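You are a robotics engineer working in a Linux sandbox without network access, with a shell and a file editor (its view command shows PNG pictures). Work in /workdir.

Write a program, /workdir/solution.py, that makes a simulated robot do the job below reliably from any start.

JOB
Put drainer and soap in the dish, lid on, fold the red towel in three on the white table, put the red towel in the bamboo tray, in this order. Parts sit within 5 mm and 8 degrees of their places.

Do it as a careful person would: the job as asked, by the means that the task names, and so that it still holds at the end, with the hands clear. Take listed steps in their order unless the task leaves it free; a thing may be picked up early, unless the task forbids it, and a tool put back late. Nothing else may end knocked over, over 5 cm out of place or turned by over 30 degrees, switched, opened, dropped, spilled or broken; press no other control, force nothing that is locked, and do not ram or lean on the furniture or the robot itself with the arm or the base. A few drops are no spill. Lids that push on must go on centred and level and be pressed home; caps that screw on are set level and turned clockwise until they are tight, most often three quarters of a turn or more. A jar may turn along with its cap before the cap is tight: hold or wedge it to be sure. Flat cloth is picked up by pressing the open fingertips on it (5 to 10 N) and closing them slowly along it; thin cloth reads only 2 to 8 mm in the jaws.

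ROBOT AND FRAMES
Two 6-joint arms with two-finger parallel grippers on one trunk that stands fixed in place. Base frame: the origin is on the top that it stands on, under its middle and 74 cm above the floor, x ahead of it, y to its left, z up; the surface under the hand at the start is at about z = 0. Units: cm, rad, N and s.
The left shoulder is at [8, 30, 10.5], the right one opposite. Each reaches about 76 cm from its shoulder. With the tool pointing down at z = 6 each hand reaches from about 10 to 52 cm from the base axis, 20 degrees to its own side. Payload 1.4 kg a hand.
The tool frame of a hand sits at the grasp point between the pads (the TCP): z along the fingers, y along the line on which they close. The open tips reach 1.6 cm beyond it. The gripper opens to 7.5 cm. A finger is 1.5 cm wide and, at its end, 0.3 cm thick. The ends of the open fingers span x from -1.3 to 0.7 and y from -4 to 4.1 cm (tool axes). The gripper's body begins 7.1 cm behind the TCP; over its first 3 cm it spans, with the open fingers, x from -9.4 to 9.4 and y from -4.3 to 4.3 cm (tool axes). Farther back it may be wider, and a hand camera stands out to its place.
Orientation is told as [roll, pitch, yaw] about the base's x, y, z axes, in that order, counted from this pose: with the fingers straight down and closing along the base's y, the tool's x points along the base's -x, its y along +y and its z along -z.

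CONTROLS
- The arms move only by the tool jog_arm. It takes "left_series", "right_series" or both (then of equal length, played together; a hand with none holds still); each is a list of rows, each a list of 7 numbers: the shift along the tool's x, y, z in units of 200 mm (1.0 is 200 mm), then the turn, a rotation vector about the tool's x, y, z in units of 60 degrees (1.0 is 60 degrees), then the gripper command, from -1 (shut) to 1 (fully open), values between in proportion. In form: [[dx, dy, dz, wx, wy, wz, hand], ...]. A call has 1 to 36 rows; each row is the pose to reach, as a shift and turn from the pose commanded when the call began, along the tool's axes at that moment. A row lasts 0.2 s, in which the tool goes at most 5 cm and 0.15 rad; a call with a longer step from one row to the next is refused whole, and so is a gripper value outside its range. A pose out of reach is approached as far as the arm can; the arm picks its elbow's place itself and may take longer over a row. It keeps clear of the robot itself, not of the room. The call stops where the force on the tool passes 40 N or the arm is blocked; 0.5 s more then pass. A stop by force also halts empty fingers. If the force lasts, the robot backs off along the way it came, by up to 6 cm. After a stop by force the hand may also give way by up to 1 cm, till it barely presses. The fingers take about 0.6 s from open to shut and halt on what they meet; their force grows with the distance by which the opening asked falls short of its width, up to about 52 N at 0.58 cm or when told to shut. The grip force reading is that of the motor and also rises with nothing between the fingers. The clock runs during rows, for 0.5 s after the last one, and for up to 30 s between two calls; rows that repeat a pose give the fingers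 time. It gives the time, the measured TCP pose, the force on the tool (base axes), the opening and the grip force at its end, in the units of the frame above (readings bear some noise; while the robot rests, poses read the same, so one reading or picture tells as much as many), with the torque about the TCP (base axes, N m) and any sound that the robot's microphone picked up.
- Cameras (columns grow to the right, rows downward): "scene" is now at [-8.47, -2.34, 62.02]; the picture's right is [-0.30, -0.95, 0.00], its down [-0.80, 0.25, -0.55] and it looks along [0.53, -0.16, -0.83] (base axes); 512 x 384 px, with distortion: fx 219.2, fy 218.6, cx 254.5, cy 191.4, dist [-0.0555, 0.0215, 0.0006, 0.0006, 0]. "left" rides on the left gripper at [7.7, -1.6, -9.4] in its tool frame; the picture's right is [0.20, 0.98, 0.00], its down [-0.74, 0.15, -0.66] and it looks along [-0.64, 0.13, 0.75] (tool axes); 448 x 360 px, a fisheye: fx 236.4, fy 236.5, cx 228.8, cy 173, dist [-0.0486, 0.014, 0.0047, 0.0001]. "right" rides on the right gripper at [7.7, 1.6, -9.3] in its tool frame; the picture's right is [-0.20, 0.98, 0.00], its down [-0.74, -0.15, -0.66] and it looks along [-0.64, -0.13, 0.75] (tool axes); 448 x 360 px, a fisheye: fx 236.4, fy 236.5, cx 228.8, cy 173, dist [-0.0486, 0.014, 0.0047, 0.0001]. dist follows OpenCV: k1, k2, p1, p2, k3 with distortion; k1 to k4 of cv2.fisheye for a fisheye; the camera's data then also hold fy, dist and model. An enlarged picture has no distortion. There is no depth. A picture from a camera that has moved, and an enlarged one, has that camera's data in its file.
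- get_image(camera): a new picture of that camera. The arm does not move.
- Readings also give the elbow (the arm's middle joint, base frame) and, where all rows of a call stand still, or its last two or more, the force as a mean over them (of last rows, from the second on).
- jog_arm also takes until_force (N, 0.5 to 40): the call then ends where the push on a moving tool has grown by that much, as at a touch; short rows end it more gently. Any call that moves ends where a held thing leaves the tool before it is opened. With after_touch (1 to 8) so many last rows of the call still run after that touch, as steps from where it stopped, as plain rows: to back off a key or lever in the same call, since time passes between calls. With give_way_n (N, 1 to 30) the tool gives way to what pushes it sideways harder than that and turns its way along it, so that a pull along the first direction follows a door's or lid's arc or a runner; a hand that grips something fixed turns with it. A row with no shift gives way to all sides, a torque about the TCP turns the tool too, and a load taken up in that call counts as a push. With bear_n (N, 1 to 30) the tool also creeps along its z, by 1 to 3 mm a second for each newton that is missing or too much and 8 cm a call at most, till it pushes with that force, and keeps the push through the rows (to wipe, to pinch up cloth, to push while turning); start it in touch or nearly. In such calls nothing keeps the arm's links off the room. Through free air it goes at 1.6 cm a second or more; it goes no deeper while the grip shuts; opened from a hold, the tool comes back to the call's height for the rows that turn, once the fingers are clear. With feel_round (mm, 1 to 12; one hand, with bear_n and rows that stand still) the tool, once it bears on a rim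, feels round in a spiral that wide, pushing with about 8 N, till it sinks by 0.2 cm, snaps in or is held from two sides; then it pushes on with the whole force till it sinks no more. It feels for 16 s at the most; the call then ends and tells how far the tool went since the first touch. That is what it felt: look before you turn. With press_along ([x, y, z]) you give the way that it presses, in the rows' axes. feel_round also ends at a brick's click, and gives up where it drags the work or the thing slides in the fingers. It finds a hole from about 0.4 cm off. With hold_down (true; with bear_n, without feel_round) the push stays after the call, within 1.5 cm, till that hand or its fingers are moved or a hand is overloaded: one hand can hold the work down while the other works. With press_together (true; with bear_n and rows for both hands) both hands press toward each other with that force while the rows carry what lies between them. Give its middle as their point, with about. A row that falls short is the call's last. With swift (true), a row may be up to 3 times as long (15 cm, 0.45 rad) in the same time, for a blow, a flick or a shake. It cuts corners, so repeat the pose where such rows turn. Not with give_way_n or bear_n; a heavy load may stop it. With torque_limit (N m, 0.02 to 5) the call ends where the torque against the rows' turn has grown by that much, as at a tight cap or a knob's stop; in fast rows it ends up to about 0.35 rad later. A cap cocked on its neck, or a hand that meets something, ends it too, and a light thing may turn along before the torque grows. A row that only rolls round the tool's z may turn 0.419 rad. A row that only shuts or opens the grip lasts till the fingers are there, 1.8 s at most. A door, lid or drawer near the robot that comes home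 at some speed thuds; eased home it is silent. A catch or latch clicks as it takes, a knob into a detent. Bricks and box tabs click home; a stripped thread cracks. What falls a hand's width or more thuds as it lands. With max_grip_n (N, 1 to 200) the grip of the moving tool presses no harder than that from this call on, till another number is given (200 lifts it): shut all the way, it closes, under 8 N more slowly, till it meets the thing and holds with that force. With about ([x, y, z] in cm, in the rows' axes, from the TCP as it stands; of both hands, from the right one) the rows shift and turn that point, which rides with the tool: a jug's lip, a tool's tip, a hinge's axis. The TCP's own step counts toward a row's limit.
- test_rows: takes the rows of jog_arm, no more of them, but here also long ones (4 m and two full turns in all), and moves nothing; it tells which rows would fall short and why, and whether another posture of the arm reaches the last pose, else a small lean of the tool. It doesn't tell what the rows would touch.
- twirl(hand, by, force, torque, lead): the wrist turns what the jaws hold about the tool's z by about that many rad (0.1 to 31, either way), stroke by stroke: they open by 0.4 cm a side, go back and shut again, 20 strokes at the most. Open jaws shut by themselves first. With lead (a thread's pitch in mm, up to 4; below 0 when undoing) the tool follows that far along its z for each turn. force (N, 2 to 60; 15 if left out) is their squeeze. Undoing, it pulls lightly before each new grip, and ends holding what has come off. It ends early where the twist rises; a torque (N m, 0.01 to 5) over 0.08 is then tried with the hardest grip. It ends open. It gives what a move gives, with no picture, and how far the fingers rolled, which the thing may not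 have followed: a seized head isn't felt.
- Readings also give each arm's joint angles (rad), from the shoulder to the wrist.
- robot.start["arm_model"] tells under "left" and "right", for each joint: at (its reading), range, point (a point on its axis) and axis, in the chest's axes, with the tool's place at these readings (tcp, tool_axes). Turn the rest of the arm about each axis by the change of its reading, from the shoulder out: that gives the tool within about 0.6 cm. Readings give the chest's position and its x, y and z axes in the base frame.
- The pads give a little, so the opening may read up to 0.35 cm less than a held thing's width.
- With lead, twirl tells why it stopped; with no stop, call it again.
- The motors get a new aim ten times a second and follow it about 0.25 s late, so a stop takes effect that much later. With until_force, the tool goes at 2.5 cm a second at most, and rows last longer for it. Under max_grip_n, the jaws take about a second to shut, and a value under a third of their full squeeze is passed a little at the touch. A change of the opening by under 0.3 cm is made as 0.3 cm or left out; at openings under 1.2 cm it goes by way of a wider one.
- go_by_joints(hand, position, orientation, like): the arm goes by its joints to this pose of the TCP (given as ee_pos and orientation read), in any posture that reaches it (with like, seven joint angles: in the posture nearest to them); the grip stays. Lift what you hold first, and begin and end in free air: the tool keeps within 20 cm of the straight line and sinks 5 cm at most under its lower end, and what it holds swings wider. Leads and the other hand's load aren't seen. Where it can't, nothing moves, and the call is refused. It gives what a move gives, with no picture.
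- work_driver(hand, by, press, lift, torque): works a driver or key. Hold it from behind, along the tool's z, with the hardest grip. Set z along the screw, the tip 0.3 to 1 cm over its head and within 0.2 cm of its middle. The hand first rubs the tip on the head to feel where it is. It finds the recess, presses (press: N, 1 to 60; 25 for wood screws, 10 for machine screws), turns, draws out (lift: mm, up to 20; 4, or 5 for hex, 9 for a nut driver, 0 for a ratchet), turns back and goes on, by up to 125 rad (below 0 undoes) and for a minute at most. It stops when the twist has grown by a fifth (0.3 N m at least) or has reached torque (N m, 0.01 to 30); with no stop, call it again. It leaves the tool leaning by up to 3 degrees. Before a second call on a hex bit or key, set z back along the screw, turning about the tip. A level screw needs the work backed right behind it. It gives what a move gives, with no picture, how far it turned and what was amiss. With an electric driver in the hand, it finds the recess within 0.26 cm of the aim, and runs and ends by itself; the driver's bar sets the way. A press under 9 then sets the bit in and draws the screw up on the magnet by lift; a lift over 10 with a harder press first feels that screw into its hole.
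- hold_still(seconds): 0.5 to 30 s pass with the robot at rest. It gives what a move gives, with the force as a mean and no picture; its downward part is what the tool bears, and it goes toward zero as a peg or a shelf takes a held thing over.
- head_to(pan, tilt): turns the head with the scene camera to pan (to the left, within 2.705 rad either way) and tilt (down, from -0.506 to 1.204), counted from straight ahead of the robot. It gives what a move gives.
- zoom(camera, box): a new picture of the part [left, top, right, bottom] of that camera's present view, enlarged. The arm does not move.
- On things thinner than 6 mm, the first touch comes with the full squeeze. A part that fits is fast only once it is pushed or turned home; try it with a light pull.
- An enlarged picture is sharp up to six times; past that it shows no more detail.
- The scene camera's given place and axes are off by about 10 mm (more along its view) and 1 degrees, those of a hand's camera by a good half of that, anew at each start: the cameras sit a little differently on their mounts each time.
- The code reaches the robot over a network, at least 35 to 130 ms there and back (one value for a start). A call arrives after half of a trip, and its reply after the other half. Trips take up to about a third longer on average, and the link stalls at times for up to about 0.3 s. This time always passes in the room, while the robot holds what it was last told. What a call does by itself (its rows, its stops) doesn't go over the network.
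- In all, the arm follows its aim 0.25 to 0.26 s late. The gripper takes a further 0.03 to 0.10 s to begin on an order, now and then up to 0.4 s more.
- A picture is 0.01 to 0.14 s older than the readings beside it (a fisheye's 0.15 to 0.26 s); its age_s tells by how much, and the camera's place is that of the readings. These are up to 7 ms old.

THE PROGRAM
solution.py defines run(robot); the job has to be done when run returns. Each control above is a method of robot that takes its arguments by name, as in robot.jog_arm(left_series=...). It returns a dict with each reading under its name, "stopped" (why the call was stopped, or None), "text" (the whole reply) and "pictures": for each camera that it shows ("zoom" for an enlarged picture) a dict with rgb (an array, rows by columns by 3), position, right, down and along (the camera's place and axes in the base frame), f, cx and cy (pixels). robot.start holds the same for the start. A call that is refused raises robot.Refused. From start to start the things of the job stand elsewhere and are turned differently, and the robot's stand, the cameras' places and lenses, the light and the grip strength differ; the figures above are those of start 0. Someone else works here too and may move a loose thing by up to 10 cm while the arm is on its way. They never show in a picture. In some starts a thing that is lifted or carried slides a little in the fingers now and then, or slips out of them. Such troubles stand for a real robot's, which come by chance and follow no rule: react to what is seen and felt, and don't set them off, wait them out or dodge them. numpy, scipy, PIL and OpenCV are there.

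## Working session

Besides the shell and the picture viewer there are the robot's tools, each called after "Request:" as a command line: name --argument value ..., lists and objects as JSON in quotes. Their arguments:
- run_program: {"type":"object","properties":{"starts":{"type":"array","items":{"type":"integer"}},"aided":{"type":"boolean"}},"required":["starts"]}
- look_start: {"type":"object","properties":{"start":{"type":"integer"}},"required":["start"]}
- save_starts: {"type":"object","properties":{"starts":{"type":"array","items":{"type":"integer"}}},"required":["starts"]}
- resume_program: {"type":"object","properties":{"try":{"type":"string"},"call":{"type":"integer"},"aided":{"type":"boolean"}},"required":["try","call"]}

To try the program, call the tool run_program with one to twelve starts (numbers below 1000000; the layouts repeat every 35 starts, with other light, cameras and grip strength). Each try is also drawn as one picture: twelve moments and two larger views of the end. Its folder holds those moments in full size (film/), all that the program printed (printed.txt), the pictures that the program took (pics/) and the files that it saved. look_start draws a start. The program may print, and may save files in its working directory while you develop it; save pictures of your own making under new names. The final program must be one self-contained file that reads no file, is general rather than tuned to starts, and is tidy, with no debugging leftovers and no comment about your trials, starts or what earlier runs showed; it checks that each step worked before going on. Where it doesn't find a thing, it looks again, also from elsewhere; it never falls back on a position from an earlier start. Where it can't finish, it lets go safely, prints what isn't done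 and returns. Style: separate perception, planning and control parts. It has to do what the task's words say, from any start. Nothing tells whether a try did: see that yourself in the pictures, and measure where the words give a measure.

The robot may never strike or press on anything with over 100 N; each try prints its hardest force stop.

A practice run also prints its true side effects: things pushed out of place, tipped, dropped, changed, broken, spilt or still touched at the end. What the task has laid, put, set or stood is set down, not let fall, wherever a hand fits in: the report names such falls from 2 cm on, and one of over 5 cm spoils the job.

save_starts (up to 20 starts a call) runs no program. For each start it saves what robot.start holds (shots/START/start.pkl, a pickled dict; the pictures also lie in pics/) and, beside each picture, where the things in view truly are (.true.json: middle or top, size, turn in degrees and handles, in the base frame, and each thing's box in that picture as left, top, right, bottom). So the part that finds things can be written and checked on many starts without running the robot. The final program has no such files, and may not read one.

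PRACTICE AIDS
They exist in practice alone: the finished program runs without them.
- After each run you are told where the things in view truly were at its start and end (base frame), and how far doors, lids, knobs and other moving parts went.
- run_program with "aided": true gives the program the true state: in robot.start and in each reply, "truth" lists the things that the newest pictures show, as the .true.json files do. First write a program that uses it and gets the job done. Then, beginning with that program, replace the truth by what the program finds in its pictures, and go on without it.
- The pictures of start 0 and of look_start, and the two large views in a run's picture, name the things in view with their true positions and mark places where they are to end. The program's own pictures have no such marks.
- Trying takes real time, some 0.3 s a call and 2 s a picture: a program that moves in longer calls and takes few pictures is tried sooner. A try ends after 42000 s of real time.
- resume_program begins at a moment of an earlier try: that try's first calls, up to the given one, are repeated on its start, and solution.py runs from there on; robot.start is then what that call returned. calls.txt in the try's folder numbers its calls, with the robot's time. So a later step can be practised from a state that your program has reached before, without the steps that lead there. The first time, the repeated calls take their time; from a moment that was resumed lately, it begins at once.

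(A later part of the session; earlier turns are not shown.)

View /workdir/runs/103_start663/film.png

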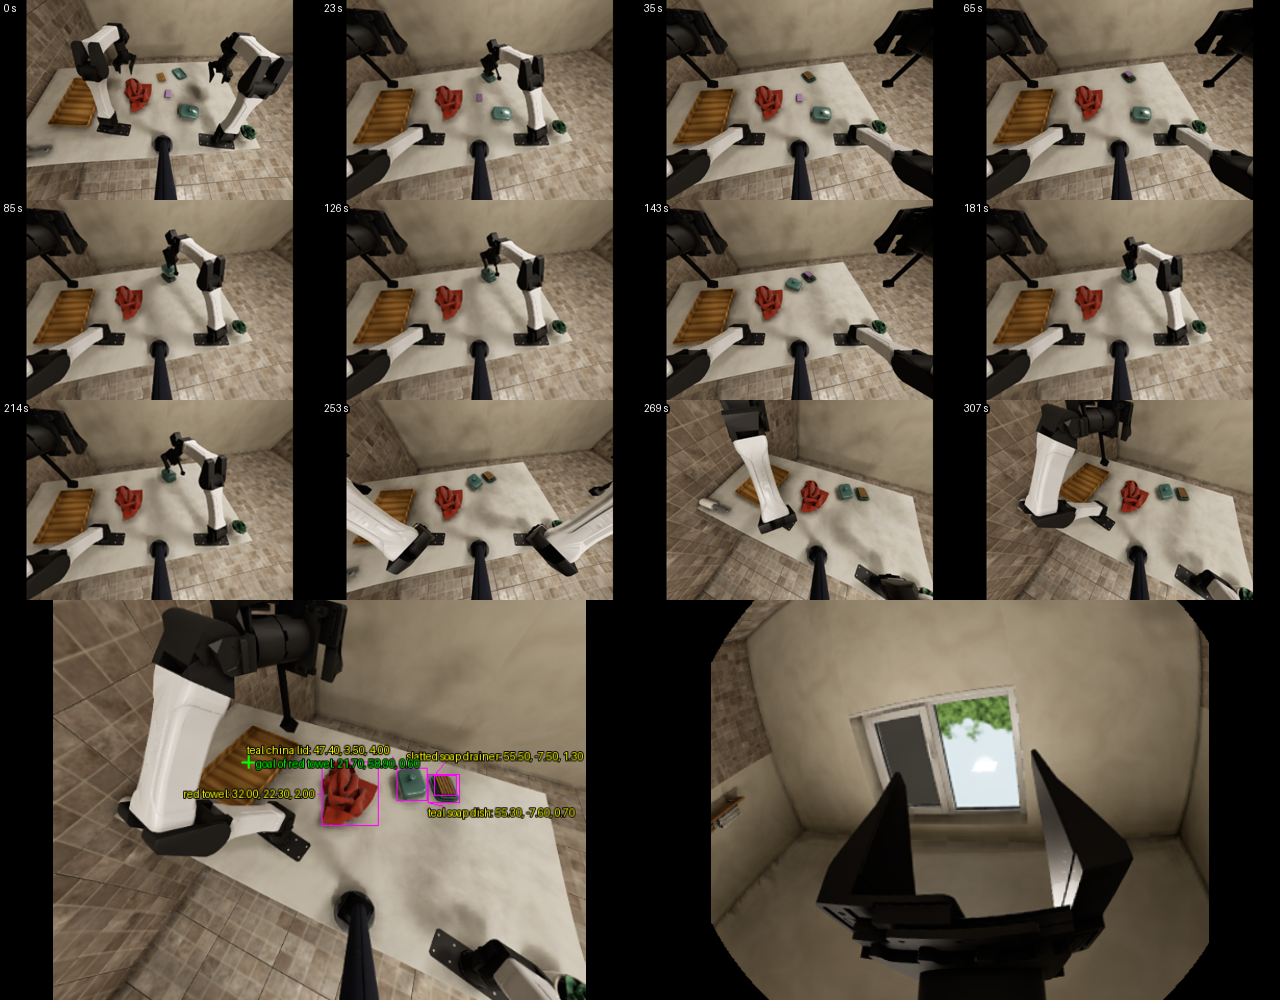

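View /workdir/runs/103_start665/film.png

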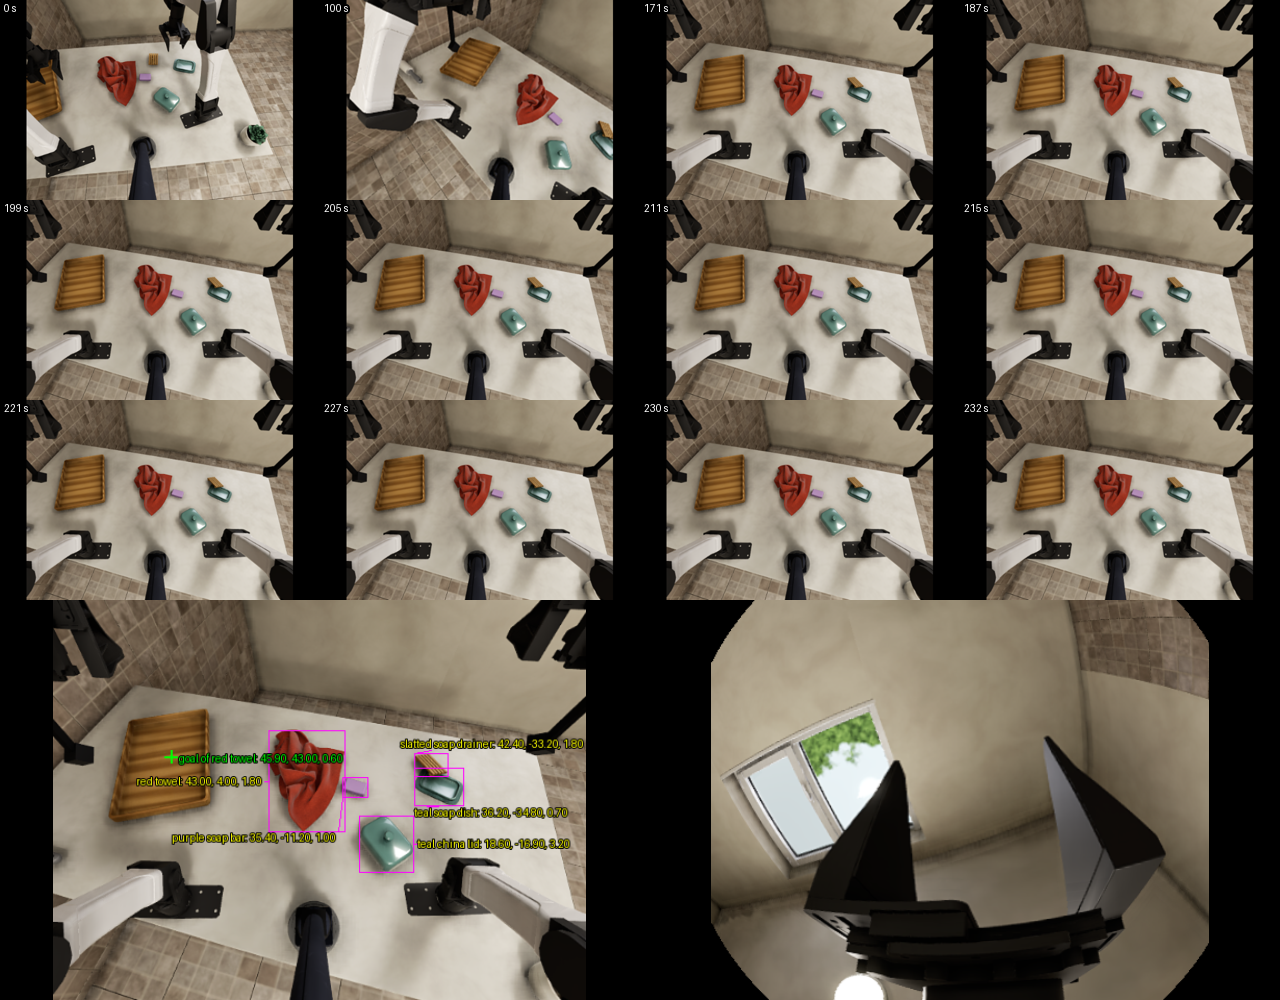

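```bash
cd /workdir/dev; cat t122.py; cat src/60_job.py
```

```text
# t122.py RUNDIR first last kinds cols
from lib import *
d,a,b,kinds,cols=sys.argv[1],int(sys.argv[2]),int(sys.argv[3]),sys.argv[4],int(sys.argv[5])
F=[f for f in sorted(glob.glob(f'/workdir/runs/{d}/pics/*.png')) if a<=int(os.path.basename(f)[:3])<=b and f.split('_')[-1][0] in kinds]
w=1800//cols
show([label(cv2.resize(cv2.imread(f),(w,w*3//4)),os.path.basename(f)[:5]) for f in F],cols)


# ======================================================================================================================
# The job: getting about and looking round
# ======================================================================================================================

class Workplace:
    """The robot at its table: moves the hands through free air and keeps the scene up to date."""

    HEAD_TILT = 1.0

    def __init__(self, robot):
        self.arms = Arms(robot)
        self.eyes = Eyes(self.arms)
        self.scene = None
        self.pan = None

    def begin(self):
        """Draws both arms back, sets the scene camera right and finds the table."""
        self.play({hand: np.linspace(self.arms.joints(hand), PARKED, 30) for hand in HANDS}, OPEN)
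        self.turn_head(0.0)
        if not self.eyes.calibrate_scene():
            self.eyes.calibrate_scene()
        self.scene = Scene(find_table(self.eyes.look("scene")))
        note('table', self.scene.table[0], np.degrees(yaw_of(self.scene.table)), self.eyes.correction['scene'])

    def turn_head(self, pan):
        if pan != self.pan:
            self.arms.call("head_to", pan=pan, tilt=self.HEAD_TILT)
            self.pan = pan

    def play(self, paths, opening):
        """Moves the arms together along paths of joint angles."""
        count = int(max(rows_needed(hand, path)[-1] for hand, path in paths.items())) + 1
        poses = {hand: [(*forward(hand, joints), opening) for joints in spread_over(hand, path, count)]
                 for hand, path in paths.items()}
        if not self.arms.follow(poses):
            raise Failed("an arm was stopped on its way")
        for hand in self.arms.unsure & set(paths):
            self.arms.resync(hand, paths[hand])

    def travel(self, hand, joints, opening, scene=None):
        """Takes an empty hand to these joint angles, round all that is known to be in the way."""
        if joints is None or joint_room(joints) < 0:
            raise Failed(f"the {hand} hand cannot reach its aim")
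        self.arms.check_aim(hand)
        start, other = inverse(hand, *self.arms.aim[hand]), other_hand(hand)
        start = self.arms.joints(hand) if joint_room(start) < -0.05 else start
        if np.abs(joints - start).max() > 0.03:
            path = joint_path(hand, start, joints, opening, Obstacles(scene or self.scene),
                              arm_spheres(other, self.arms.joints(other), OPEN))
            if path is None:
                raise Failed(f"the {hand} arm finds no free way")
            self.play({hand: path}, opening)

    def park(self, swing=0.0):
        """Draws the arms back, swung outward by this angle, the one that is farther from there first."""
        goal = PARKED - [swing, 0, 0, 0, 0, 0]
        for hand in sorted(HANDS, key=lambda hand: -np.abs(self.arms.joints(hand) - goal).sum()):
            self.travel(hand, goal, OPEN)

    def viewpoints(self):
        """Brings one camera after another into place: the head's past the arms, then those of the hands."""
        for swing, pan in ((0.0, 0.0), (0.9, 0.0), (-0.5, 0.0), (0.9, -0.6), (0.9, 0.6)):
            self.park(swing)
            self.turn_head(pan)
            yield "scene"
        for hand, swing in itertools.product(HANDS[::-1], (0.8, 0.0, -0.8)):
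            self.park()
            self.travel(hand, LOOKOUT - [swing, 0, 0, 0, 0, 0], OPEN)
            yield hand

    def survey(self, needed, optional=()):
        """Finds the towel and these things, the needed ones from as many viewpoints as it takes.

        A doubtful sighting of a needed thing counts only if it is the best from three viewpoints.
        """
        scene, doubtful = self.scene, {shape: NOT_SEEN for shape in THINGS if shape in (*needed, *optional)}
        for count, camera in enumerate(self.viewpoints(), 1):
            whole = self.eyes.look(camera)
            for shape in list(doubtful):
                doubtful[shape] = best_fit(doubtful[shape], find_thing(self.eyes, camera, whole, shape, scene))
                if doubtful[shape][1] > BEYOND_DOUBT[shape]:
                    scene.poses[shape], _ = doubtful.pop(shape)
                    doubtful.update({other: NOT_SEEN for other in doubtful if other.material == shape.material})
            if count == 1:
                overview, scene.cloth = whole, cloth_points(whole, scene.table)
            sighted = {shape: pose for shape, (pose, _) in doubtful.items() if pose}
            missing = [shape for shape in needed if shape in doubtful and (count < 3 or shape not in sighted)]
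            scene.poses.update({} if missing else sighted)
            scene.clutter = find_clutter(overview, scene)
            if not missing:
                return
        raise Failed(f"the {missing[0].name} is nowhere to be seen")


# ======================================================================================================================
# The job: the soap dish
# ======================================================================================================================

class Assembly:
    """Puts the drainer, the soap and the lid in their places."""

    ORDER = (DRAINER, SOAP, LID)
    GRIP_FORCE = 25

    def __init__(self, workplace):
        self.place, self.arms, self.eyes = workplace, workplace.arms, workplace.eyes
        self.held, self.misses = None, 0

    def run(self, seated=0):
        """Moves one part after another until both a hand's camera and the head's show them all in their places."""
        scene = self.place.scene
        for _ in range(24):
            shape = next((later for later in self.ORDER[:seated:-1] if scene.on_dish(later)), self.ORDER[seated])
            try:
                error = self.move(shape, shape is self.ORDER[seated] and not scene.on_dish(LID))
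            except Failed as reason:
                note('failed', reason)
                error = self.let_go()
            self.look()
            note('seat error', shape.name, scene.seat_error(shape), error, truth_error(shape))
            tolerance = HANDLING[shape].tolerance
            if error is not None and self.close_enough((error + scene.seat_error(shape)) / 2, tolerance):
                seated += 1
            while not all(map(self.still_seated, self.ORDER[:seated])) and not scene.on_dish(LID):
                seated -= 1
            if seated == len(self.ORDER):
                return
        raise Failed(f"the {self.ORDER[seated].name} is not in its place")

    def look(self):
        """Finds the dish and those parts that no other one covers."""
        self.place.survey((LID,), (DISH,))
        if not self.place.scene.on_dish(LID):
            self.place.survey((SOAP, DISH), (DRAINER,))
            if not self.place.scene.on_dish(SOAP):
                self.place.survey((DRAINER,))

    @staticmethod
    def close_enough(error, limit):
        return np.linalg.norm(error[:2]) < limit and abs(error[2]) < limit / 4

    def still_seated(self, shape):
        return self.close_enough(self.place.scene.seat_error(shape), 0.9)

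    def move(self, shape, into_dish):
        """Takes a part to the dish or to a spare place. If it now sits in the dish, tells how far off it is."""
        scene = self.place.scene
        free = shape is LID or (self.misses < 3 and (scene.in_dish(shape) or not scene.on_dish(shape)))
        transfer = free and plan_transfer(shape, scene, into_dish)
        if not transfer:
            return self.make_room(shape)
        note('plan', shape.name, transfer.hand, np.arccos(-transfer.grip[1][2, 2]), transfer.width, transfer.into_dish)
        dish = self.preview(transfer) if shape is LID and transfer.into_dish else None
        self.take(shape, transfer)
        return self.seat(shape, dish) if transfer.into_dish else self.set_aside(shape, transfer.goal)

    def make_room(self, shape):
        """For a part that can't be moved as things stand: takes the lid away, or draws the part into the clear."""
        scene, self.misses = self.place.scene, 0
        if shape is LID:
            raise Failed("no hand can move the lid")
        lid_is_near = distance(scene.poses[LID][0], scene.poses[DISH][0]) < 12.5
        if lid_is_near and (scene.in_dish(shape) or room_round(shape, scene) > 2.5):
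            self.move(LID, False)
        else:
            self.nudge(shape, *plan_nudge(shape, scene))

    def nudge(self, shape, hand, rot, shift):
        """Presses the shut fingers on the part and draws it along."""
        scene = self.place.scene
        note('nudge', shape.name, hand, np.arccos(-rot[2, 2]), shift)
        touching = tcp_for(raised(scene.poses[shape], shape.height)[0], rot), rot
        self.place.travel(hand, inverse(hand, *raised(touching, HOVER)), OPEN)
        seen = fit_by_hand(self.eyes.look(hand), shape, scene.poses, 2.0, ASKEW, sure=0.3)
        touching = tcp_for(placed(shape.height * UP, seen), rot), rot
        self.arms.set_jaws([hand], 0.0)
        self.arms.settle({hand: raised(touching, 0.8)}, shift=1.0)
        path = [within_reach(hand, (touching[0] + share * (shift - 0.5 * UP), rot)) for share in np.linspace(0, 1.3, 6)]
        self.arms.follow({hand: [pressing(hand, pose, 7.0) for pose in path[:1] + path]}, shift=0.8)
        note('nudged', self.arms.pose(hand)[0] - touching[0], self.arms.reading[hand + '_wrist_force'])
        self.arms.settle({hand: within_reach(hand, raised(self.arms.pose(hand), HOVER))}, shift=1.5)

    def preview(self, transfer):
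        """The dish as the hand sees it from where it will hold the lid, which then hides most of it."""
        hand, scene = transfer.hand, transfer.scene
        high, low = (compose((at_height(transfer.goal[0], height), transfer.goal[1]), transfer.grip)
                     for height in (HANDLING[LID].over_dish, ABOVE_RIM))
        self.place.travel(hand, inverse(hand, *high), OPEN, scene)
        self.arms.settle({hand: low})
        return fit_by_hand(self.eyes.look(hand), DISH, scene.poses, 2.0)

    def take(self, shape, transfer):
        """Grips the part where the hand's camera shows it, and lifts it."""
        hand, poses, start = transfer.hand, dict(transfer.scene.poses), transfer.scene.poses[shape]
        self.misses += 1
        if transfer.scene.in_dish(shape):
            transfer.grip = raised(transfer.grip, max(ABOVE_RIM - lowest_tip(compose(start, transfer.grip)), 0))
        self.place.travel(hand, reaching(hand, raised(compose(start, transfer.grip), HOVER), 0.3), OPEN, transfer.scene)
        self.straddle(transfer, poses)
        self.arms.set_jaws([hand], 0.0, max_grip_n=self.GRIP_FORCE)
        self.held = transfer
        if not self.holding():
            self.release()
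            raise Failed(f"the fingers did not close on the {shape.name}")
        near_dish, self.misses = distance(start[0], poses[DISH][0]) < 12, 0
        height = HANDLING[shape].over_dish if near_dish else HANDLING[shape].carry_height
        self.arms.settle({hand: raised(self.arms.pose(hand), height - start[0][2])})
        transfer.grip = compose(inverted(self.in_hand(shape, self.eyes.look(hand), poses[DISH])), self.arms.pose(hand))

    def straddle(self, transfer, poses):
        """Centres the open fingers over the part by the hand's camera, and lowers them to either side of it."""
        shape, hand, trim = transfer.shape, transfer.hand, np.zeros(3)
        spread = ASKEW if transfer.scene.on_dish(shape) else IN_AIR
        for count in range(6):
            poses[shape] = fit_by_hand(self.eyes.look(hand), shape, poses, 0.0 if count else 2.0, spread)
            goal = compose(poses[shape], transfer.grip)
            goal = within_reach(hand, goal) if spread is ASKEW else goal
            sideways = at_height(goal[0] - self.arms.pose(hand)[0], 0.0) @ goal[1][:, 1]
            if count and abs(sideways) < 0.22 * (transfer.opening - transfer.width):
                break
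            trim = self.arms.approach(hand, (*raised(goal, 1.8), transfer.opening), trim, shift=2.0)
        for _ in range(3):
            trim = self.arms.approach(hand, goal, trim, shift=2.0)
            miss = np.linalg.norm(self.arms.pose(hand)[0] - goal[0])
            note('at grip', self.arms.pose(hand)[0] - goal[0], count)
            if miss < 0.45:
                break
        if miss > 0.9:
            self.arms.settle({hand: within_reach(hand, raised(self.arms.pose(hand), HOVER))})
            raise Failed(f"the fingers do not get round the {shape.name}")

    def holding(self):
        note('width', self.arms.width(self.held.hand), self.arms.reading[self.held.hand + '_gripper_force'])
        return self.arms.squeezes(self.held.hand) and abs(self.arms.width(self.held.hand) - self.held.width) < 0.7

    def held_pose(self):
        return compose(self.arms.pose(self.held.hand), inverted(self.held.grip))

    def in_hand(self, shape, view, dish):
        """Where the picture shows the part that is in the fingers."""
        if not self.holding():
            raise Failed(f"the {shape.name} has slipped")
        return fit_by_hand(view, shape, {**self.held.scene.poses, shape: self.held_pose(), DISH: dish}, 0.0, IN_HAND)

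    def carry(self, shape, *goals):
        """Takes the held part to the first of these poses that it can get to."""
        held = self.held
        path = first_found(carry_path(shape, held.hand, held.grip, self.held_pose(), goal, held.scene, most_lean=0.12)
                           for goal in goals)
        if path is None:
            raise Failed(f"there is no way to carry the {shape.name}")
        if not self.arms.track({held.hand: path}, shift=3.0):
            raise Failed(f"carrying the {shape.name} was cut short")

    def seat(self, shape, previewed):
        """Carries the part over the dish, lines it up by the hand's camera, sets it down and looks how it sits."""
        transfer, handling = self.held, HANDLING[shape]
        hand, dish = transfer.hand, previewed or transfer.scene.poses[DISH]
        spare = [(dish[0] + (handling.over_dish + by) * UP, transfer.goal[1]) for by in (1.0, 0.5, 0.0)]
        self.carry(shape, *spare, (at_height(transfer.goal[0], handling.over_dish), transfer.goal[1]))
        stage, trim = 0, np.zeros(3)
        for count in range(16):
            view = self.eyes.look(hand)
            part = self.in_hand(shape, view, dish)
            dish = fit_by_hand(view, DISH, {DISH: previewed or dish, shape: part}, 0.0 if count or previewed else 1.6,
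                               REVISITED if previewed else NEXT_SIGHT if count else FIRST_SIGHT)
            tool, off = self.arms.pose(hand), distance(compose(inverted(dish), part)[0], (0, 0))
            note('relative', compose(inverted(dish), part)[0], np.degrees(wrap(yaw_of(part) - yaw_of(dish), np.pi)), 'true', truth_error(shape))
            stage = stage + 1 if off < (0.5, 0.2, 0.2)[stage] + 0.015 * count else 0
            if stage == 3:
                break
            bottom = max(SEAT[shape] - 0.05, ABOVE_RIM - lowest_tip(compose(inverted(part), tool)))
            goal = lined_up(tool, part, dish, (handling.last_check + 1.0, handling.last_check, bottom)[stage])
            trim = self.arms.approach(hand, goal, trim * [1, 1, stage < 2], shift=0.8)
        else:
            raise Failed(f"the {shape.name} cannot be lined up")
        if shape is LID:
            self.rock(hand, goal)
        self.release()
        self.place.scene.poses[shape] = transfer.goal
        return seating_error(self.eyes.look(hand), shape, dish)

    def rock(self, hand, pose):
        """Presses lightly and goes round in a small circle, so that the lid finds its way over the rim."""
        middle, rot = pressing(hand, forward(hand, reaching(hand, pose, 0.16)), 2.5)
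        ring = 0.42 * at_height(direction(np.arange(0, 7.1, 0.785)), 0)
        self.arms.track({hand: [within_reach(hand, (middle + step, rot)) for step in (0, *ring, 0)]})

    def set_aside(self, shape, goal):
        self.carry(shape, (at_height(goal[0], HANDLING[shape].carry_height), goal[1]))
        self.arms.settle({self.held.hand: compose(raised(goal, -0.3), self.held.grip)}, shift=1.0)
        self.release()
        self.place.scene.poses[shape] = goal

    def release(self):
        """Opens the fingers and lifts them; where something keeps them from opening, tries again a little higher."""
        hand, self.held = self.held.hand, None
        opening = min(self.arms.width(hand) + 1.9, OPEN)
        for _ in range(4):
            self.arms.set_jaws([hand], opening)
            if self.arms.width(hand) > opening - 0.7:
                break
            note('blocked', self.arms.width(hand))
            self.arms.set_jaws([hand], 0.0)
            self.arms.settle({hand: raised(self.arms.pose(hand), 0.35)})
        self.arms.settle({hand: raised(self.arms.pose(hand), HOVER)}, shift=1.5, max_grip_n=200)

    def let_go(self):
        """After a mishap: sets down what is still in the fingers, on a free place nearby."""
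        if self.held and self.arms.squeezes(self.held.hand):
            shape, now = self.held.shape, self.held_pose()
            scene = replace(self.held.scene, poses={**self.held.scene.poses, shape: now})
            for xy in spare_places(shape, scene, now[0])[:20]:
                try:
                    return self.set_aside(shape, standing(xy, yaw_of(now)))
                except Failed:
                    continue
        if self.held:
            self.release()
```

```bash
cd /workdir/dev && cat src/52_plan_parts.py; cat src/44_scene.py
```

```text
# ======================================================================================================================
# Planning: moving the parts
# ======================================================================================================================

@dataclass(frozen=True)
class Handling:
    """How a part is handled.

    It is held at `hold_height` with the tips `depth` farther on; its foot is carried at `carry_height`, or at
    `over_dish`, and lined up at `last_check`. It is left alone if it sits within `tolerance` of its place. `widths`
    tells its width for each turn of the hand, in degrees.
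    """
    hold_height: float
    depth: float
    carry_height: float
    over_dish: float
    last_check: float
    tolerance: float
    widths: dict


HANDLING = {DRAINER: Handling(0.95, 0.35, 3.0, 3.2, 2.2, 0.42, {0: 5.2, 180: 5.2}),
            SOAP: Handling(1.2, 0.48, 3.2, 3.4, 2.7, 0.37, {0: 4.0, 180: 4.0, 90: 6.2, 270: 6.2}),
            LID: Handling(5.8, 1.0, 3.0, 5.4, 2.0, 0.42, dict.fromkeys(range(0, 360, 15), 2.0))}
HOVER = 3.2
ABOVE_RIM = DISH.height + 0.3


@dataclass
class Transfer:
    """One hand's way of taking a part to a goal. `grip` is the tool's pose in the part's frame."""
    shape: Shape
    hand: str
    grip: tuple
    width: float
    goal: tuple
    into_dish: bool
    scene: Scene

    @property
    def opening(self):
        return min(self.width + 2.6, OPEN)


class Grips:
    """All the ways of holding a part, as tool poses in the part's frame."""

    def __init__(self, shape):
        handling = HANDLING[shape]
        yaws, tilts = every(handling.widths, np.arange(-0.825, 0.83, 0.075)).T
        self.widths = np.array([handling.widths[yaw] for yaw in yaws])
        self.rots = tool_axes(np.radians(yaws), tilts)
        self.tcps = tcp_for(handling.hold_height * UP + handling.depth * self.rots[..., 2], self.rots)
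        self.cost = 2 * np.abs(tilts) + 1.5 * (self.widths > 6)

    def costs(self, hand, pose, lift, obstacles):
        """How awkward each grip is with the part at this pose and up to `lift` above; infinite if it can't be."""
        tcps, rots = placed(self.tcps, pose), pose[1] @ self.rots
        allowed = obstacles.clearance(hand, (tcps + lift * UP, rots), 0.0, room=0.04) > 0.5
        for width in np.unique(self.widths):
            pick = allowed & (self.widths == width)
            allowed[pick] = obstacles.clearance(hand, (tcps[pick], rots[pick]), min(width + 2.6, OPEN)) > 0.1
        joints = inverse(hand, tcps, rots)
        cost = 3 * hinge(0.25 - joint_room(joints)) + 0.08 * joints[:, 5] ** 2
        for farther in (1.0, 2.2):
            cost += 0.4 * falls_short(hand, (tcps, rots), farther, lift)
        return np.where(allowed, cost, np.inf)


def footprint(shape, pose, margin=0.3):
    """Spheres along the lower edge of a thing, for one pose or an array of them."""
    ring = at_height(square_grid((0, 0), 1, 0.5).reshape(-1, 2) * (shape.half - 0.5), 0.5)
    return pose[0][..., None, :] + ring @ np.swapaxes(pose[1], -1, -2), np.full(len(ring), 0.5 + margin)


def carry_path(shape, hand, grip, start, goal, scene, most_lean=0.0):
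    """Tool poses that take a held part, level and low, from one pose to another, or None."""
    if reaching(hand, compose(goal, grip), most_lean) is None:
        return None
    obstacles = Obstacles(scene, without=(shape,))
    vias = np.vstack([(start[0] + goal[0])[:2] / 2, square_grid((30, 0), 60, 4.0).reshape(-1, 2)])
    lengths = distance(vias, start[0]) + distance(vias, goal[0])
    vias = vias[np.argsort(lengths)][np.sort(lengths) < lengths[0] + 30]
    turn = wrap(yaw_of(goal) - yaw_of(start))
    for extra, via in itertools.product((0.0, 5.0), vias):
        height = HANDLING[shape].carry_height + extra
        counts = [int(distance(via, end[0]) / 2.5) + 2 for end in (start, goal)]
        places = resample([at_height(point, height) for point in (start[0], via, goal[0])], counts)
        places = np.vstack([at_height(start[0], height), places, goal[0]])
        for end in (start[0], goal[0]):
            places[:-1, 2] = np.maximum(places[:-1, 2], end[2] - 0.3 * np.maximum(distance(places[:-1], end) - 11, 0))
        if table_margin(scene.table, places).min() < 2:
            continue
        along = np.linspace(0, 1, len(places))
        for by, power, lean in itertools.product((turn, turn - 2 * np.pi * np.sign(turn)), (1.0, 2.5, 0.4),
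                                                 np.arange(0, most_lean + 1e-6, 0.06)):
            rots = turn_about(2, yaw_of(start) + by * along ** power)
            poses = leaning(hand, (places + rots @ grip[0] + lean * shape.half[0] * UP, rots @ grip[1]), lean)
            joints = inverse(hand, *poses)
            if joint_room(joints).min() > 0.03 and np.abs(np.diff(joints, axis=0)).max() < 1.2:
                feet = footprint(shape, (places, rots))
                gaps = obstacles.gap(*feet), body_gap(feet[0]) + 1.5, obstacles.arm_gap(hand, joints, 0) - 0.5
                if min(gap.min() for gap in gaps) > 0:
                    return list(zip(*poses))
    return None


def spare_places(shape, scene, near):
    """Free places on the table for a part, the nearest first."""
    places = square_grid((30, 0), 60, 4.0).reshape(-1, 2)
    radius = np.linalg.norm(shape.half) + 1.5
    gaps = Obstacles(scene, without=(shape,)).gap(at_height(places, 0.0)[:, None], np.array([radius]))
    places = places[(gaps > 0) & (table_margin(scene.table, places) > radius) & (body_gap(places) > radius)]
    return places[np.argsort(distance(places, scene.poses[shape][0]) + 0.6 * distance(places, near))]


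def plan_transfer(shape, scene, into_dish):
    """The way to move a part, if need be with the hand brushing the towel; or None."""
    scenes = (replace(scene, cloth=scene.cloth * [1, 1, share] - (1 - share) * UP) for share in (1.0, 0.6, 0.2))
    return first_found(transfer_among(shape, flatter, into_dish) for flatter in scenes)


def beside_dish(shape, scene):
    """What is in the way of a hand that holds this part within the dish's rim."""
    return Obstacles(scene, without=[shape] + [other for other in (DISH, DRAINER, SOAP) if scene.in_dish(other)])


def transfer_among(shape, scene, into_dish):
    """The way to put a part in the dish or, if that is not wanted or can't be done in one go, on a spare place."""
    grips, start, seat = Grips(shape), scene.poses[shape], scene.seat(shape)
    at_seat, elsewhere = beside_dish(shape, scene), Obstacles(scene, without=(shape,))
    at_start = at_seat if scene.in_dish(shape) else elsewhere
    seats = [(seat[0], turn_about(2, turn) @ seat[1]) for turn in (0, np.pi)]
    picks = {hand: grips.costs(hand, start, HOVER, at_start) + grips.cost for hand in HANDS}
    lift = HANDLING[shape].over_dish - SEAT[shape]
    puts = {(hand, k): grips.costs(hand, seats[k], lift, at_seat) for hand in HANDS for k in (0, 1)}
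    lifted = (at_height(start[0], HANDLING[shape].over_dish if distance(start[0], seat[0]) < 12 else 0.0), start[1])

    def best_of(options, into_dish):
        ranked = sorted(((cost[index], index, hand, goal) for hand, goal, cost in options
                         for index in np.argsort(cost)[:3] if np.isfinite(cost[index])), key=lambda option: option[0])
        for _, index, hand, goal in ranked[:5]:
            grip = grips.tcps[index], grips.rots[index]
            height = HANDLING[shape].over_dish if into_dish else HANDLING[shape].carry_height
            if carry_path(shape, hand, grip, lifted, (at_height(goal[0], height), goal[1]), scene):
                return Transfer(shape, hand, grip, grips.widths[index], goal, into_dish, scene)
        return None

    turns = [abs(wrap(yaw_of(goal) - yaw_of(start))) for goal in seats]
    transfer = into_dish and best_of([(hand, seats[k], picks[hand] + cost + 0.15 * turns[k])
                                      for (hand, k), cost in puts.items()], True)
    if transfer:
        return transfer
    finishes = {hand: np.minimum(puts[hand, 0], puts[hand, 1]) + grips.cost for hand in HANDS}
    if not into_dish:
        finishes = {hand: np.minimum(cost, 10) for hand, cost in finishes.items()}
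    if not (np.isfinite(list(picks.values())).any() and np.isfinite(list(finishes.values())).any()):
        return None
    for places in np.array_split(spare_places(shape, scene, seat[0])[:90:2], 3):
        options = []
        for xy, turn in itertools.product(places, np.radians(np.arange(-150, 181, 30))):
            goal = standing(xy, yaw_of(start) + turn)
            costs = {hand: grips.costs(hand, goal, HOVER + 2, elsewhere) for hand in HANDS}
            after = min((costs[hand] + finishes[hand]).min() for hand in HANDS) + 0.03 * distance(xy, start[0])
            options += [(hand, goal, picks[hand] + costs[hand] + after) for hand in HANDS]
        transfer = best_of(options, False)
        if transfer:
            return transfer
    return None


def room_round(shape, scene, shifts=np.zeros(3)):
    """The gap, seen from above, between a part and the other things; also for each of an array of its shifts."""
    position, rot = scene.poses[shape]
    return Obstacles(scene, without=(shape,)).gap(*footprint(shape, (at_height(position, -20.0) + shifts, rot), 0.0))


def plan_nudge(shape, scene):
    """The hand, the orientation of its shut fingers, and the shift by which they draw a part into the clear."""
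    top = raised(scene.poses[shape], shape.height)[0]
    lengths, angles = every((3, 5, 8), np.radians(range(0, 360, 20))).T
    shifts = at_height(lengths[:, None] * direction(angles), 0.0)
    rooms = np.array([room_round(shape, scene, share * shifts) for share in np.linspace(0, 1, 5)])
    cost = hinge(3.5 - rooms[-1]) + 3 * hinge(np.minimum(rooms[0], 0.5) - rooms.min(0)) + 0.1 * distance(shifts, (0, 0))
    cost += hinge(6 - np.minimum(table_margin(scene.table, top + shifts), body_gap(top + shifts)))
    obstacles, options = Obstacles(scene, without=(DISH, DRAINER, SOAP)), []
    for hand, tilt, roll in itertools.product(HANDS, np.arange(0, 1.01, 0.1), (0.0, -0.8, 0.8)):
        rot = tool_axes(bearing(hand, top) + roll, tilt, bearing(hand, top))
        gaps = [obstacles.clearance(hand, (tcp_for(tips, rot), rot), 0.0, room=0.12)
                for tips in np.broadcast_arrays(top + HOVER * UP, top, top + shifts)]
        reach = distance(top + shifts, arm_base(hand))
        total = cost + tilt + 0.3 * abs(roll) + 0.3 * (hinge(reach - 42) + hinge(18 - reach))
        total = np.where(np.min(gaps, 0) > 0, total, np.inf)
        options.append((total.min(), hand, rot, shifts[total.argmin()]))
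    best = min(options, key=lambda option: option[0])
    if not np.isfinite(best[0]):
        raise Failed(f"no hand can move the {shape.name}")
    return best[1:]


def lined_up(tool, part, dish, height):
    """The tool's pose that brings the held part square over the dish; all three poses are as one picture shows them."""
    local = compose(inverted(dish), part)
    level = turn_about(2, yaw_of(dish))
    spin = -wrap(yaw_of(local), np.pi)
    lean = np.cross(local[1][:, 2], UP)
    lean *= max(1 - 0.06 / max(np.linalg.norm(lean), 1e-6), 0)
    turn = level @ turn_about(2, spin) @ rotation_matrix(lean) @ level.T
    return part[0] + level @ (height * UP - local[0]) + turn @ (tool[0] - part[0]), turn @ tool[1]


def lowest_tip(tool):
    """The height of the lowest corner of the fingertips."""
    return placed(FINGER[:3], tool)[:, 2].min()


# ======================================================================================================================
# Perception: the scene
# ======================================================================================================================

ALL_TURNS = np.radians(np.arange(0, 180, 10))
IN_AIR = np.array([1.5, 1.5, 1.0, 0.05, 0.05, 0.1])
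ASKEW = np.array([1.5, 1.5, 1.0, 0.13, 0.13, 0.15])
FIRST_SIGHT = np.array([1.5, 1.5, 0.45, 0.03, 0.03, 0.1])
NEXT_SIGHT = np.array([1.0, 1.0, 0.15, 0.02, 0.02, 0.05])
REVISITED = np.array([0.6, 0.6, 0.12, 0.008, 0.008, 0.03])
IN_HAND = np.array([0.5, 0.5, 0.4, 0.04, 0.04, 0.05])
# The share of its outline that has to agree before a thing can't be mistaken; the lid's is much like the dish's.
BEYOND_DOUBT = {TRAY: 0.7, LID: 0.95, DISH: 0.85, SOAP: 0.8, DRAINER: 0.7}
NOT_SEEN = (None, 0.5)


@dataclass
class Scene:
    """What is known of the table top: the things' poses, other tall things, and points of the towel with its height."""
    table: tuple
    poses: dict = field(default_factory=dict)
    clutter: list = field(default_factory=list)
    cloth: np.ndarray = field(default_factory=lambda: np.zeros((0, 3)))
    failed_grips: list = field(default_factory=list)  # places on the tray's rim, in the tray's frame

    def rest_height(self, shape, xy):
        return SEAT[shape] if shape in SEAT and DISH in self.poses and self.within_rim(xy) else 0.0

    def seat(self, shape):
        """Where a part belongs."""
        return raised(self.poses[DISH], SEAT[shape])

    def seat_error(self, shape):
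        """How a part is off its place: in x, in y and in its turn."""
        pose, seat = self.poses[shape], self.seat(shape)
        return np.append((pose[0] - seat[0])[:2], wrap(yaw_of(pose) - yaw_of(seat), np.pi))

    def within_rim(self, xy):
        return np.all(np.abs(placed(at_height(xy, 0.0), inverted(self.poses[DISH]))[:2]) < DISH.half - 1.2)

    def in_dish(self, shape):
        return self.within_rim(self.poses[shape][0])

    def on_dish(self, shape):
        """Whether any of the part lies over the dish."""
        points = placed(0.9 * shape.points, compose(inverted(self.poses[DISH]), self.poses[shape]))
        return np.all(np.abs(points[:, :2]) < DISH.half - 0.5, 1).any()


def confusing(view, shape, poses):
    """The part of a picture in which other things cover this one's outline or blend with it."""
    mask = np.zeros(view.rgb.shape[:2], bool)
    for other, pose in poses.items():
        above = shape in poses and pose[0][2] + other.height > poses[shape][0][2] + shape.height + 0.2
        if other is not shape and (above or other.material == shape.material) and view.sees(pose[0], -200):
            mask |= silhouette(view, other, pose, 0.25)
    return mask


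def around(pose, shape, margin):
    return placed(shape.points * (1 + margin / np.append(shape.half, shape.height)), pose)


def fit_on_table(view, shape, pose, scene, reach, turns):
    hidden = confusing(view, shape, {**scene.poses, shape: pose})
    pose, _ = search_outline(view, shape, pose, reach, turns, hidden)
    pose = standing(pose[0], yaw_of(pose), scene.rest_height(shape, pose[0]))
    reaches = (2.0, 1.0, 0.6) if shape is TRAY else (0.9, 0.5, 0.3, 0.25)
    pose, agrees, visible = fit_outline(view, shape, pose, ON_TABLE, hidden, reaches)
    score = agrees * min(visible / 0.2, 1) * (table_margin(scene.table, pose[0]) > 0.5)
    return standing(pose[0], yaw_of(pose), pose[0][2]), score


def best_fit(*fits):
    return max(fits, key=lambda fit: fit[1])


def find_thing(eyes, camera, whole, shape, scene):
    """Looks for a thing where it was last seen, then wherever its colour shows. Gives its pose and a score."""
    best = NOT_SEEN
    if shape in scene.poses:
        last = scene.poses[shape]
        last = standing(last[0], yaw_of(last), scene.rest_height(shape, last[0]))
        view = eyes.enlarge(camera, whole, around(last, shape, 2.5))
        pose, score = fit_on_table(view, shape, last, scene, 1.0, (-0.12, 0.0, 0.12))
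        best = best_fit(best, (pose, score + 0.1 * (score > 0.55 and distance(pose[0], last[0]) < 1.5)))
    others = {other: pose for other, pose in scene.poses.items() if other.material == shape.material}
    size = 16 if shape is TRAY else 5
    for xy in patches(whole, scene.table, shape.material, size, 1.0, confusing(whole, shape, others))[:4]:
        if best[1] > BEYOND_DOUBT[shape]:
            break
        view = eyes.enlarge(camera, whole, at_height(square_grid(xy, shape.half[0] + 5, 2), 1.0))
        near_dish = shape in SEAT and DISH in scene.poses and distance(xy, scene.poses[DISH][0]) < 7
        fit = best_fit(*(fit_on_table(view, shape, standing(xy, 0.0, height), scene, 0.25 * size + 2.5, ALL_TURNS)
                         for height in ((0.0, SEAT[shape]) if near_dish else (0.0,))))
        best = best_fit(best, fit, fit_on_table(view, shape, fit[0], scene, 2.5, ALL_TURNS + 0.09))
    note('found', shape.name, best[1], best[0] and best[0][0])
    return best


def find_clutter(view, scene):
    """Places of greenish things other than the dish and its lid."""
    known = [pose[0] for shape, pose in scene.poses.items() if shape.material == "teal"]
    return [xy for xy in patches(view, scene.table, "leaf", 5, 6.0) if all(distance(xy, place) > 11 for place in known)]


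def cloth_points(view, table):
    """Points that cover the towel, with a guess at its height: low near its outline, higher within."""
    grid, strength = square_grid((35, 10), 75, 1.0), colour_strength(view.rgb, "red")
    levels = np.array([sample(strength, view.project(at_height(grid, z))) > 0.5 for z in np.arange(0.3, 6, 1.0)])
    red = ndimage.binary_opening(levels[0] & view.sees(at_height(grid, 0)) & (table_margin(table, grid) > -8))
    height = np.minimum(1.2 * ndimage.distance_transform_edt(red), np.cumprod(levels, 0).sum(0))
    return at_height(grid, height)[::2, ::2][red[::2, ::2]]


def fit_by_hand(view, shape, poses, reach, spread=IN_AIR, sure=0.5):
    """The pose of a thing in a hand's picture, as the arm's readings place it.

    It is searched for within `reach` of where it is expected; if it may lie askew on other things, also higher up. With
    no reach, a thing that hardly shows is taken to be there.
    """
    def fit_near(pose, reach, turn):
        if reach:
            pose, _ = search_outline(view, shape, pose, reach, np.arange(-turn, turn + 0.01, 0.1), hidden)
        return fit_outline(view, shape, pose, spread, hidden, (0.9, 0.5, 0.3, 0.25))

    hidden = confusing(view, shape, poses) | ndimage.binary_dilation(colour_mask(view.rgb, "red"), iterations=3)
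    fit = fit_near(poses[shape], reach, 0.1)
    if reach and spread is ASKEW and fit[1] < 0.85:
        higher = (fit_near(raised(poses[shape], by), reach + by, 0.4) for by in (0.5, 1.5, 2.5, 3.5))
        fit = best_fit(fit, *(other for other in higher if other[2] > 0.25))
    pose, agrees, visible = fit
    note('fit', shape.name, agrees, visible, pose[0] - poses[shape][0], np.degrees(rotation_vector(pose[1] @ poses[shape][1].T)))
    keep_fit(view, shape, pose, hidden)
    if visible < 0.16 and not reach:
        return poses[shape]
    if visible < 0.16 or agrees < (sure if reach else 0.3):
        raise Failed(f"the {shape.name} is not where it should be")
    return pose


def find_rim(view, tray, spot, reach=3.0):
    """The shift across the tray's rim by which a hand's picture shows it off; `spot` is on it, in the tray's frame."""
    outward = np.sign(spot[:2]) * np.eye(2)[np.argmin(TRAY.half - np.abs(spot[:2]))]
    edge = placed(at_height(np.where(outward, outward * TRAY.half, spot[:2]), 0.0), tray)
    outward = tray[1] @ at_height(outward, 0.0)
    ahead, across = np.meshgrid(np.arange(-reach, reach, 0.1), np.arange(-3, 3.1, 0.25))
    points = at_height(at_site(np.append(edge[:2], heading(outward)), ahead, across), TRAY.height)
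    red, green, blue = np.moveaxis(sample(view.rgb, view.project(points)), -1, 0)
    wood = ahead[0, ((blue < 0.68 * red - 0.04) & (green > 0.25 * red + 0.75 * blue)).mean(0) > 0.5]
    note('rim at', len(wood) and wood[-1])
    if len(wood) < 5 or wood[-1] > reach - 0.5:
        raise Failed("the tray is not where it should be")
    return wood[-1] * outward


def seating_error(view, shape, dish):
    """How a hand's picture shows a part to be off its place in x, in y and in its turn; None if it is not down."""
    seat = compose(dish, standing((0, 0), 0.0, SEAT[shape]))
    part = fit_by_hand(view, shape, {DISH: dish, shape: seat}, 0.0, IN_HAND)
    dish = fit_by_hand(view, DISH, {DISH: dish, shape: part}, 0.0, REVISITED)
    offset, rot = compose(inverted(dish), part)
    note('SITS', shape.name, offset, np.degrees(np.arccos(rot[2, 2])), 'true', truth_error(shape))
    if (offset[2] - SEAT[shape]) / 0.5 + np.arccos(rot[2, 2]) / 0.09 > (1.2 if shape is LID else 3.0):
        return None
    return np.append((turn_about(2, yaw_of(dish)) @ offset)[:2], wrap(heading(rot[:, 0]), np.pi))
```

```bash
cd /workdir/dev && ls ../runs/103_start665/ ; ls ../runs/103_start665/pics | grep png | grep -v "zoom\|scene" | tr '\n' ' '; echo; ls ../runs/103_start663/pics | grep png | grep -v "zoom\|scene" | tr '\n' ' '; echo; head -50 ../runs/103_start665/calls.txt | cut -c1-100 | tr '\n' ';'; python3 t122.py 103_start665 0 60 lrz 6
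```

```text
calls.txt
film
film.png
pics
printed.txt
solution.py
000_left.png 000_right.png 014_right.png 017_right.png 030_right.png 032_right.png 037_right.png 082_right.png 088_right.png 096_right.png 101_left.png 150_right.png 155_right.png 163_right.png 167_left.png 
000_left.png 000_right.png 015_right.png 017_right.png 022_right.png 024_right.png 026_right.png 029_right.png 031_right.png 033_right.png 035_right.png 038_right.png 041_right.png 054_right.png 056_right.png 061_right.png 064_right.png 066_right.png 068_right.png 070_right.png 073_right.png 075_right.png 077_right.png 081_right.png 093_right.png 095_right.png 097_right.png 102_right.png 105_right.png 107_right.png 109_right.png 111_right.png 114_right.png 116_right.png 118_right.png 120_right.png 123_right.png 125_right.png 127_right.png 130_right.png 132_right.png 134_right.png 136_right.png 141_right.png 148_right.png 150_right.png 154_right.png 171_right.png 174_right.png 176_right.png 180_right.png 194_right.png 196_right.png 199_right.png 203_right.png 205_right.png 208_right.png 210_right.png 212_right.png 214_right.png 216_right.png 218_right.png 220_right.png 222_right.png 224_right.png 227_right.png 229_right.png 233_right.png 241_right.png 243_right.png 247_right.png 297_right.png 301_right.png 306_right.png 310_left.png 314_left.png 319_left.png 
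1 2.7 s jog_arm;2 4.1 s head_to;3 4.2 s get_image;4 4.3 s zoom;5 4.5 s zoom;6 4.7 s get_image;7 6.8 s get_image;8 7.0 s zoom;9 7.3 s zoom;10 7.5 s zoom;11 7.8 s zoom;12 8.2 s zoom;13 11.4 s jog_arm;14 11.5 s get_image;15 12.4 s jog_arm;16 12.5 s get_image;17 15.4 s jog_arm;18 15.6 s get_image;19 15.8 s zoom;20 16.0 s zoom;21 16.2 s get_image;22 16.4 s zoom;23 16.6 s zoom;24 16.9 s zoom;25 17.1 s zoom;26 17.6 s get_image;27 17.8 s zoom;28 20.7 s jog_arm;29 20.8 s get_image;30 21.7 s jog_arm;31 21.9 s get_image;32 23.0 s jog_arm;33 24.8 s jog_arm;34 26.1 s jog_arm;35 26.2 s get_image;36 30.4 s jog_arm;37 31.4 s jog_arm;38 32.7 s jog_arm;39 35.3 s jog_arm;40 35.5 s get_image;41 35.6 s zoom;42 35.8 s zoom;43 36.8 s jog_arm;44 37.0 s get_image;45 37.1 s zoom;46 37.4 s zoom;47 37.6 s zoom;48 37.9 s zoom;49 38.4 s get_image;50 38.6 s zoom;
```

View /workdir/dev/t.png

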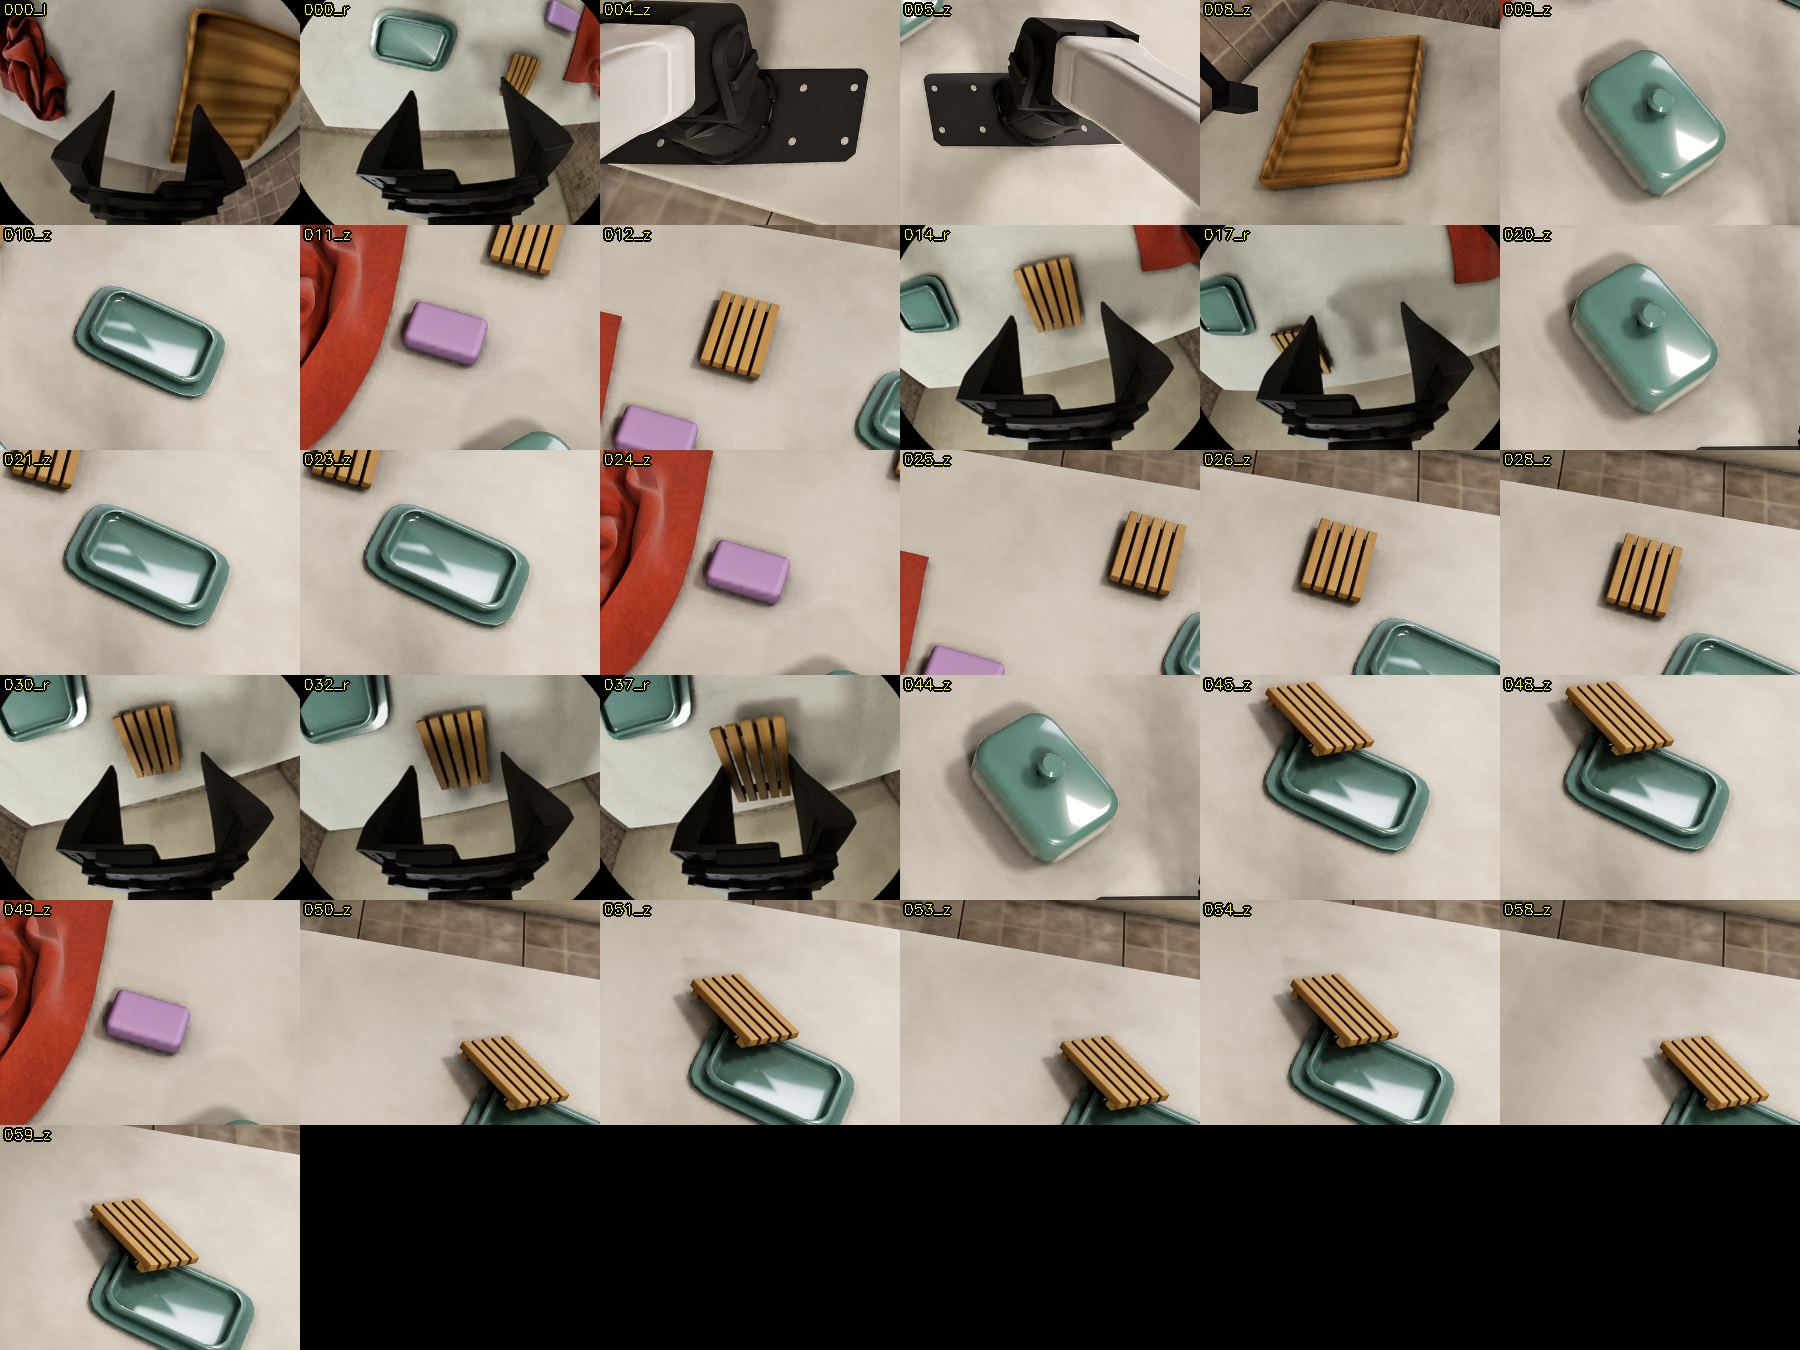

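```bash
cd /workdir/dev && python3 t122.py 103_start663 90 260 r 8
```

```text
(no output)
```

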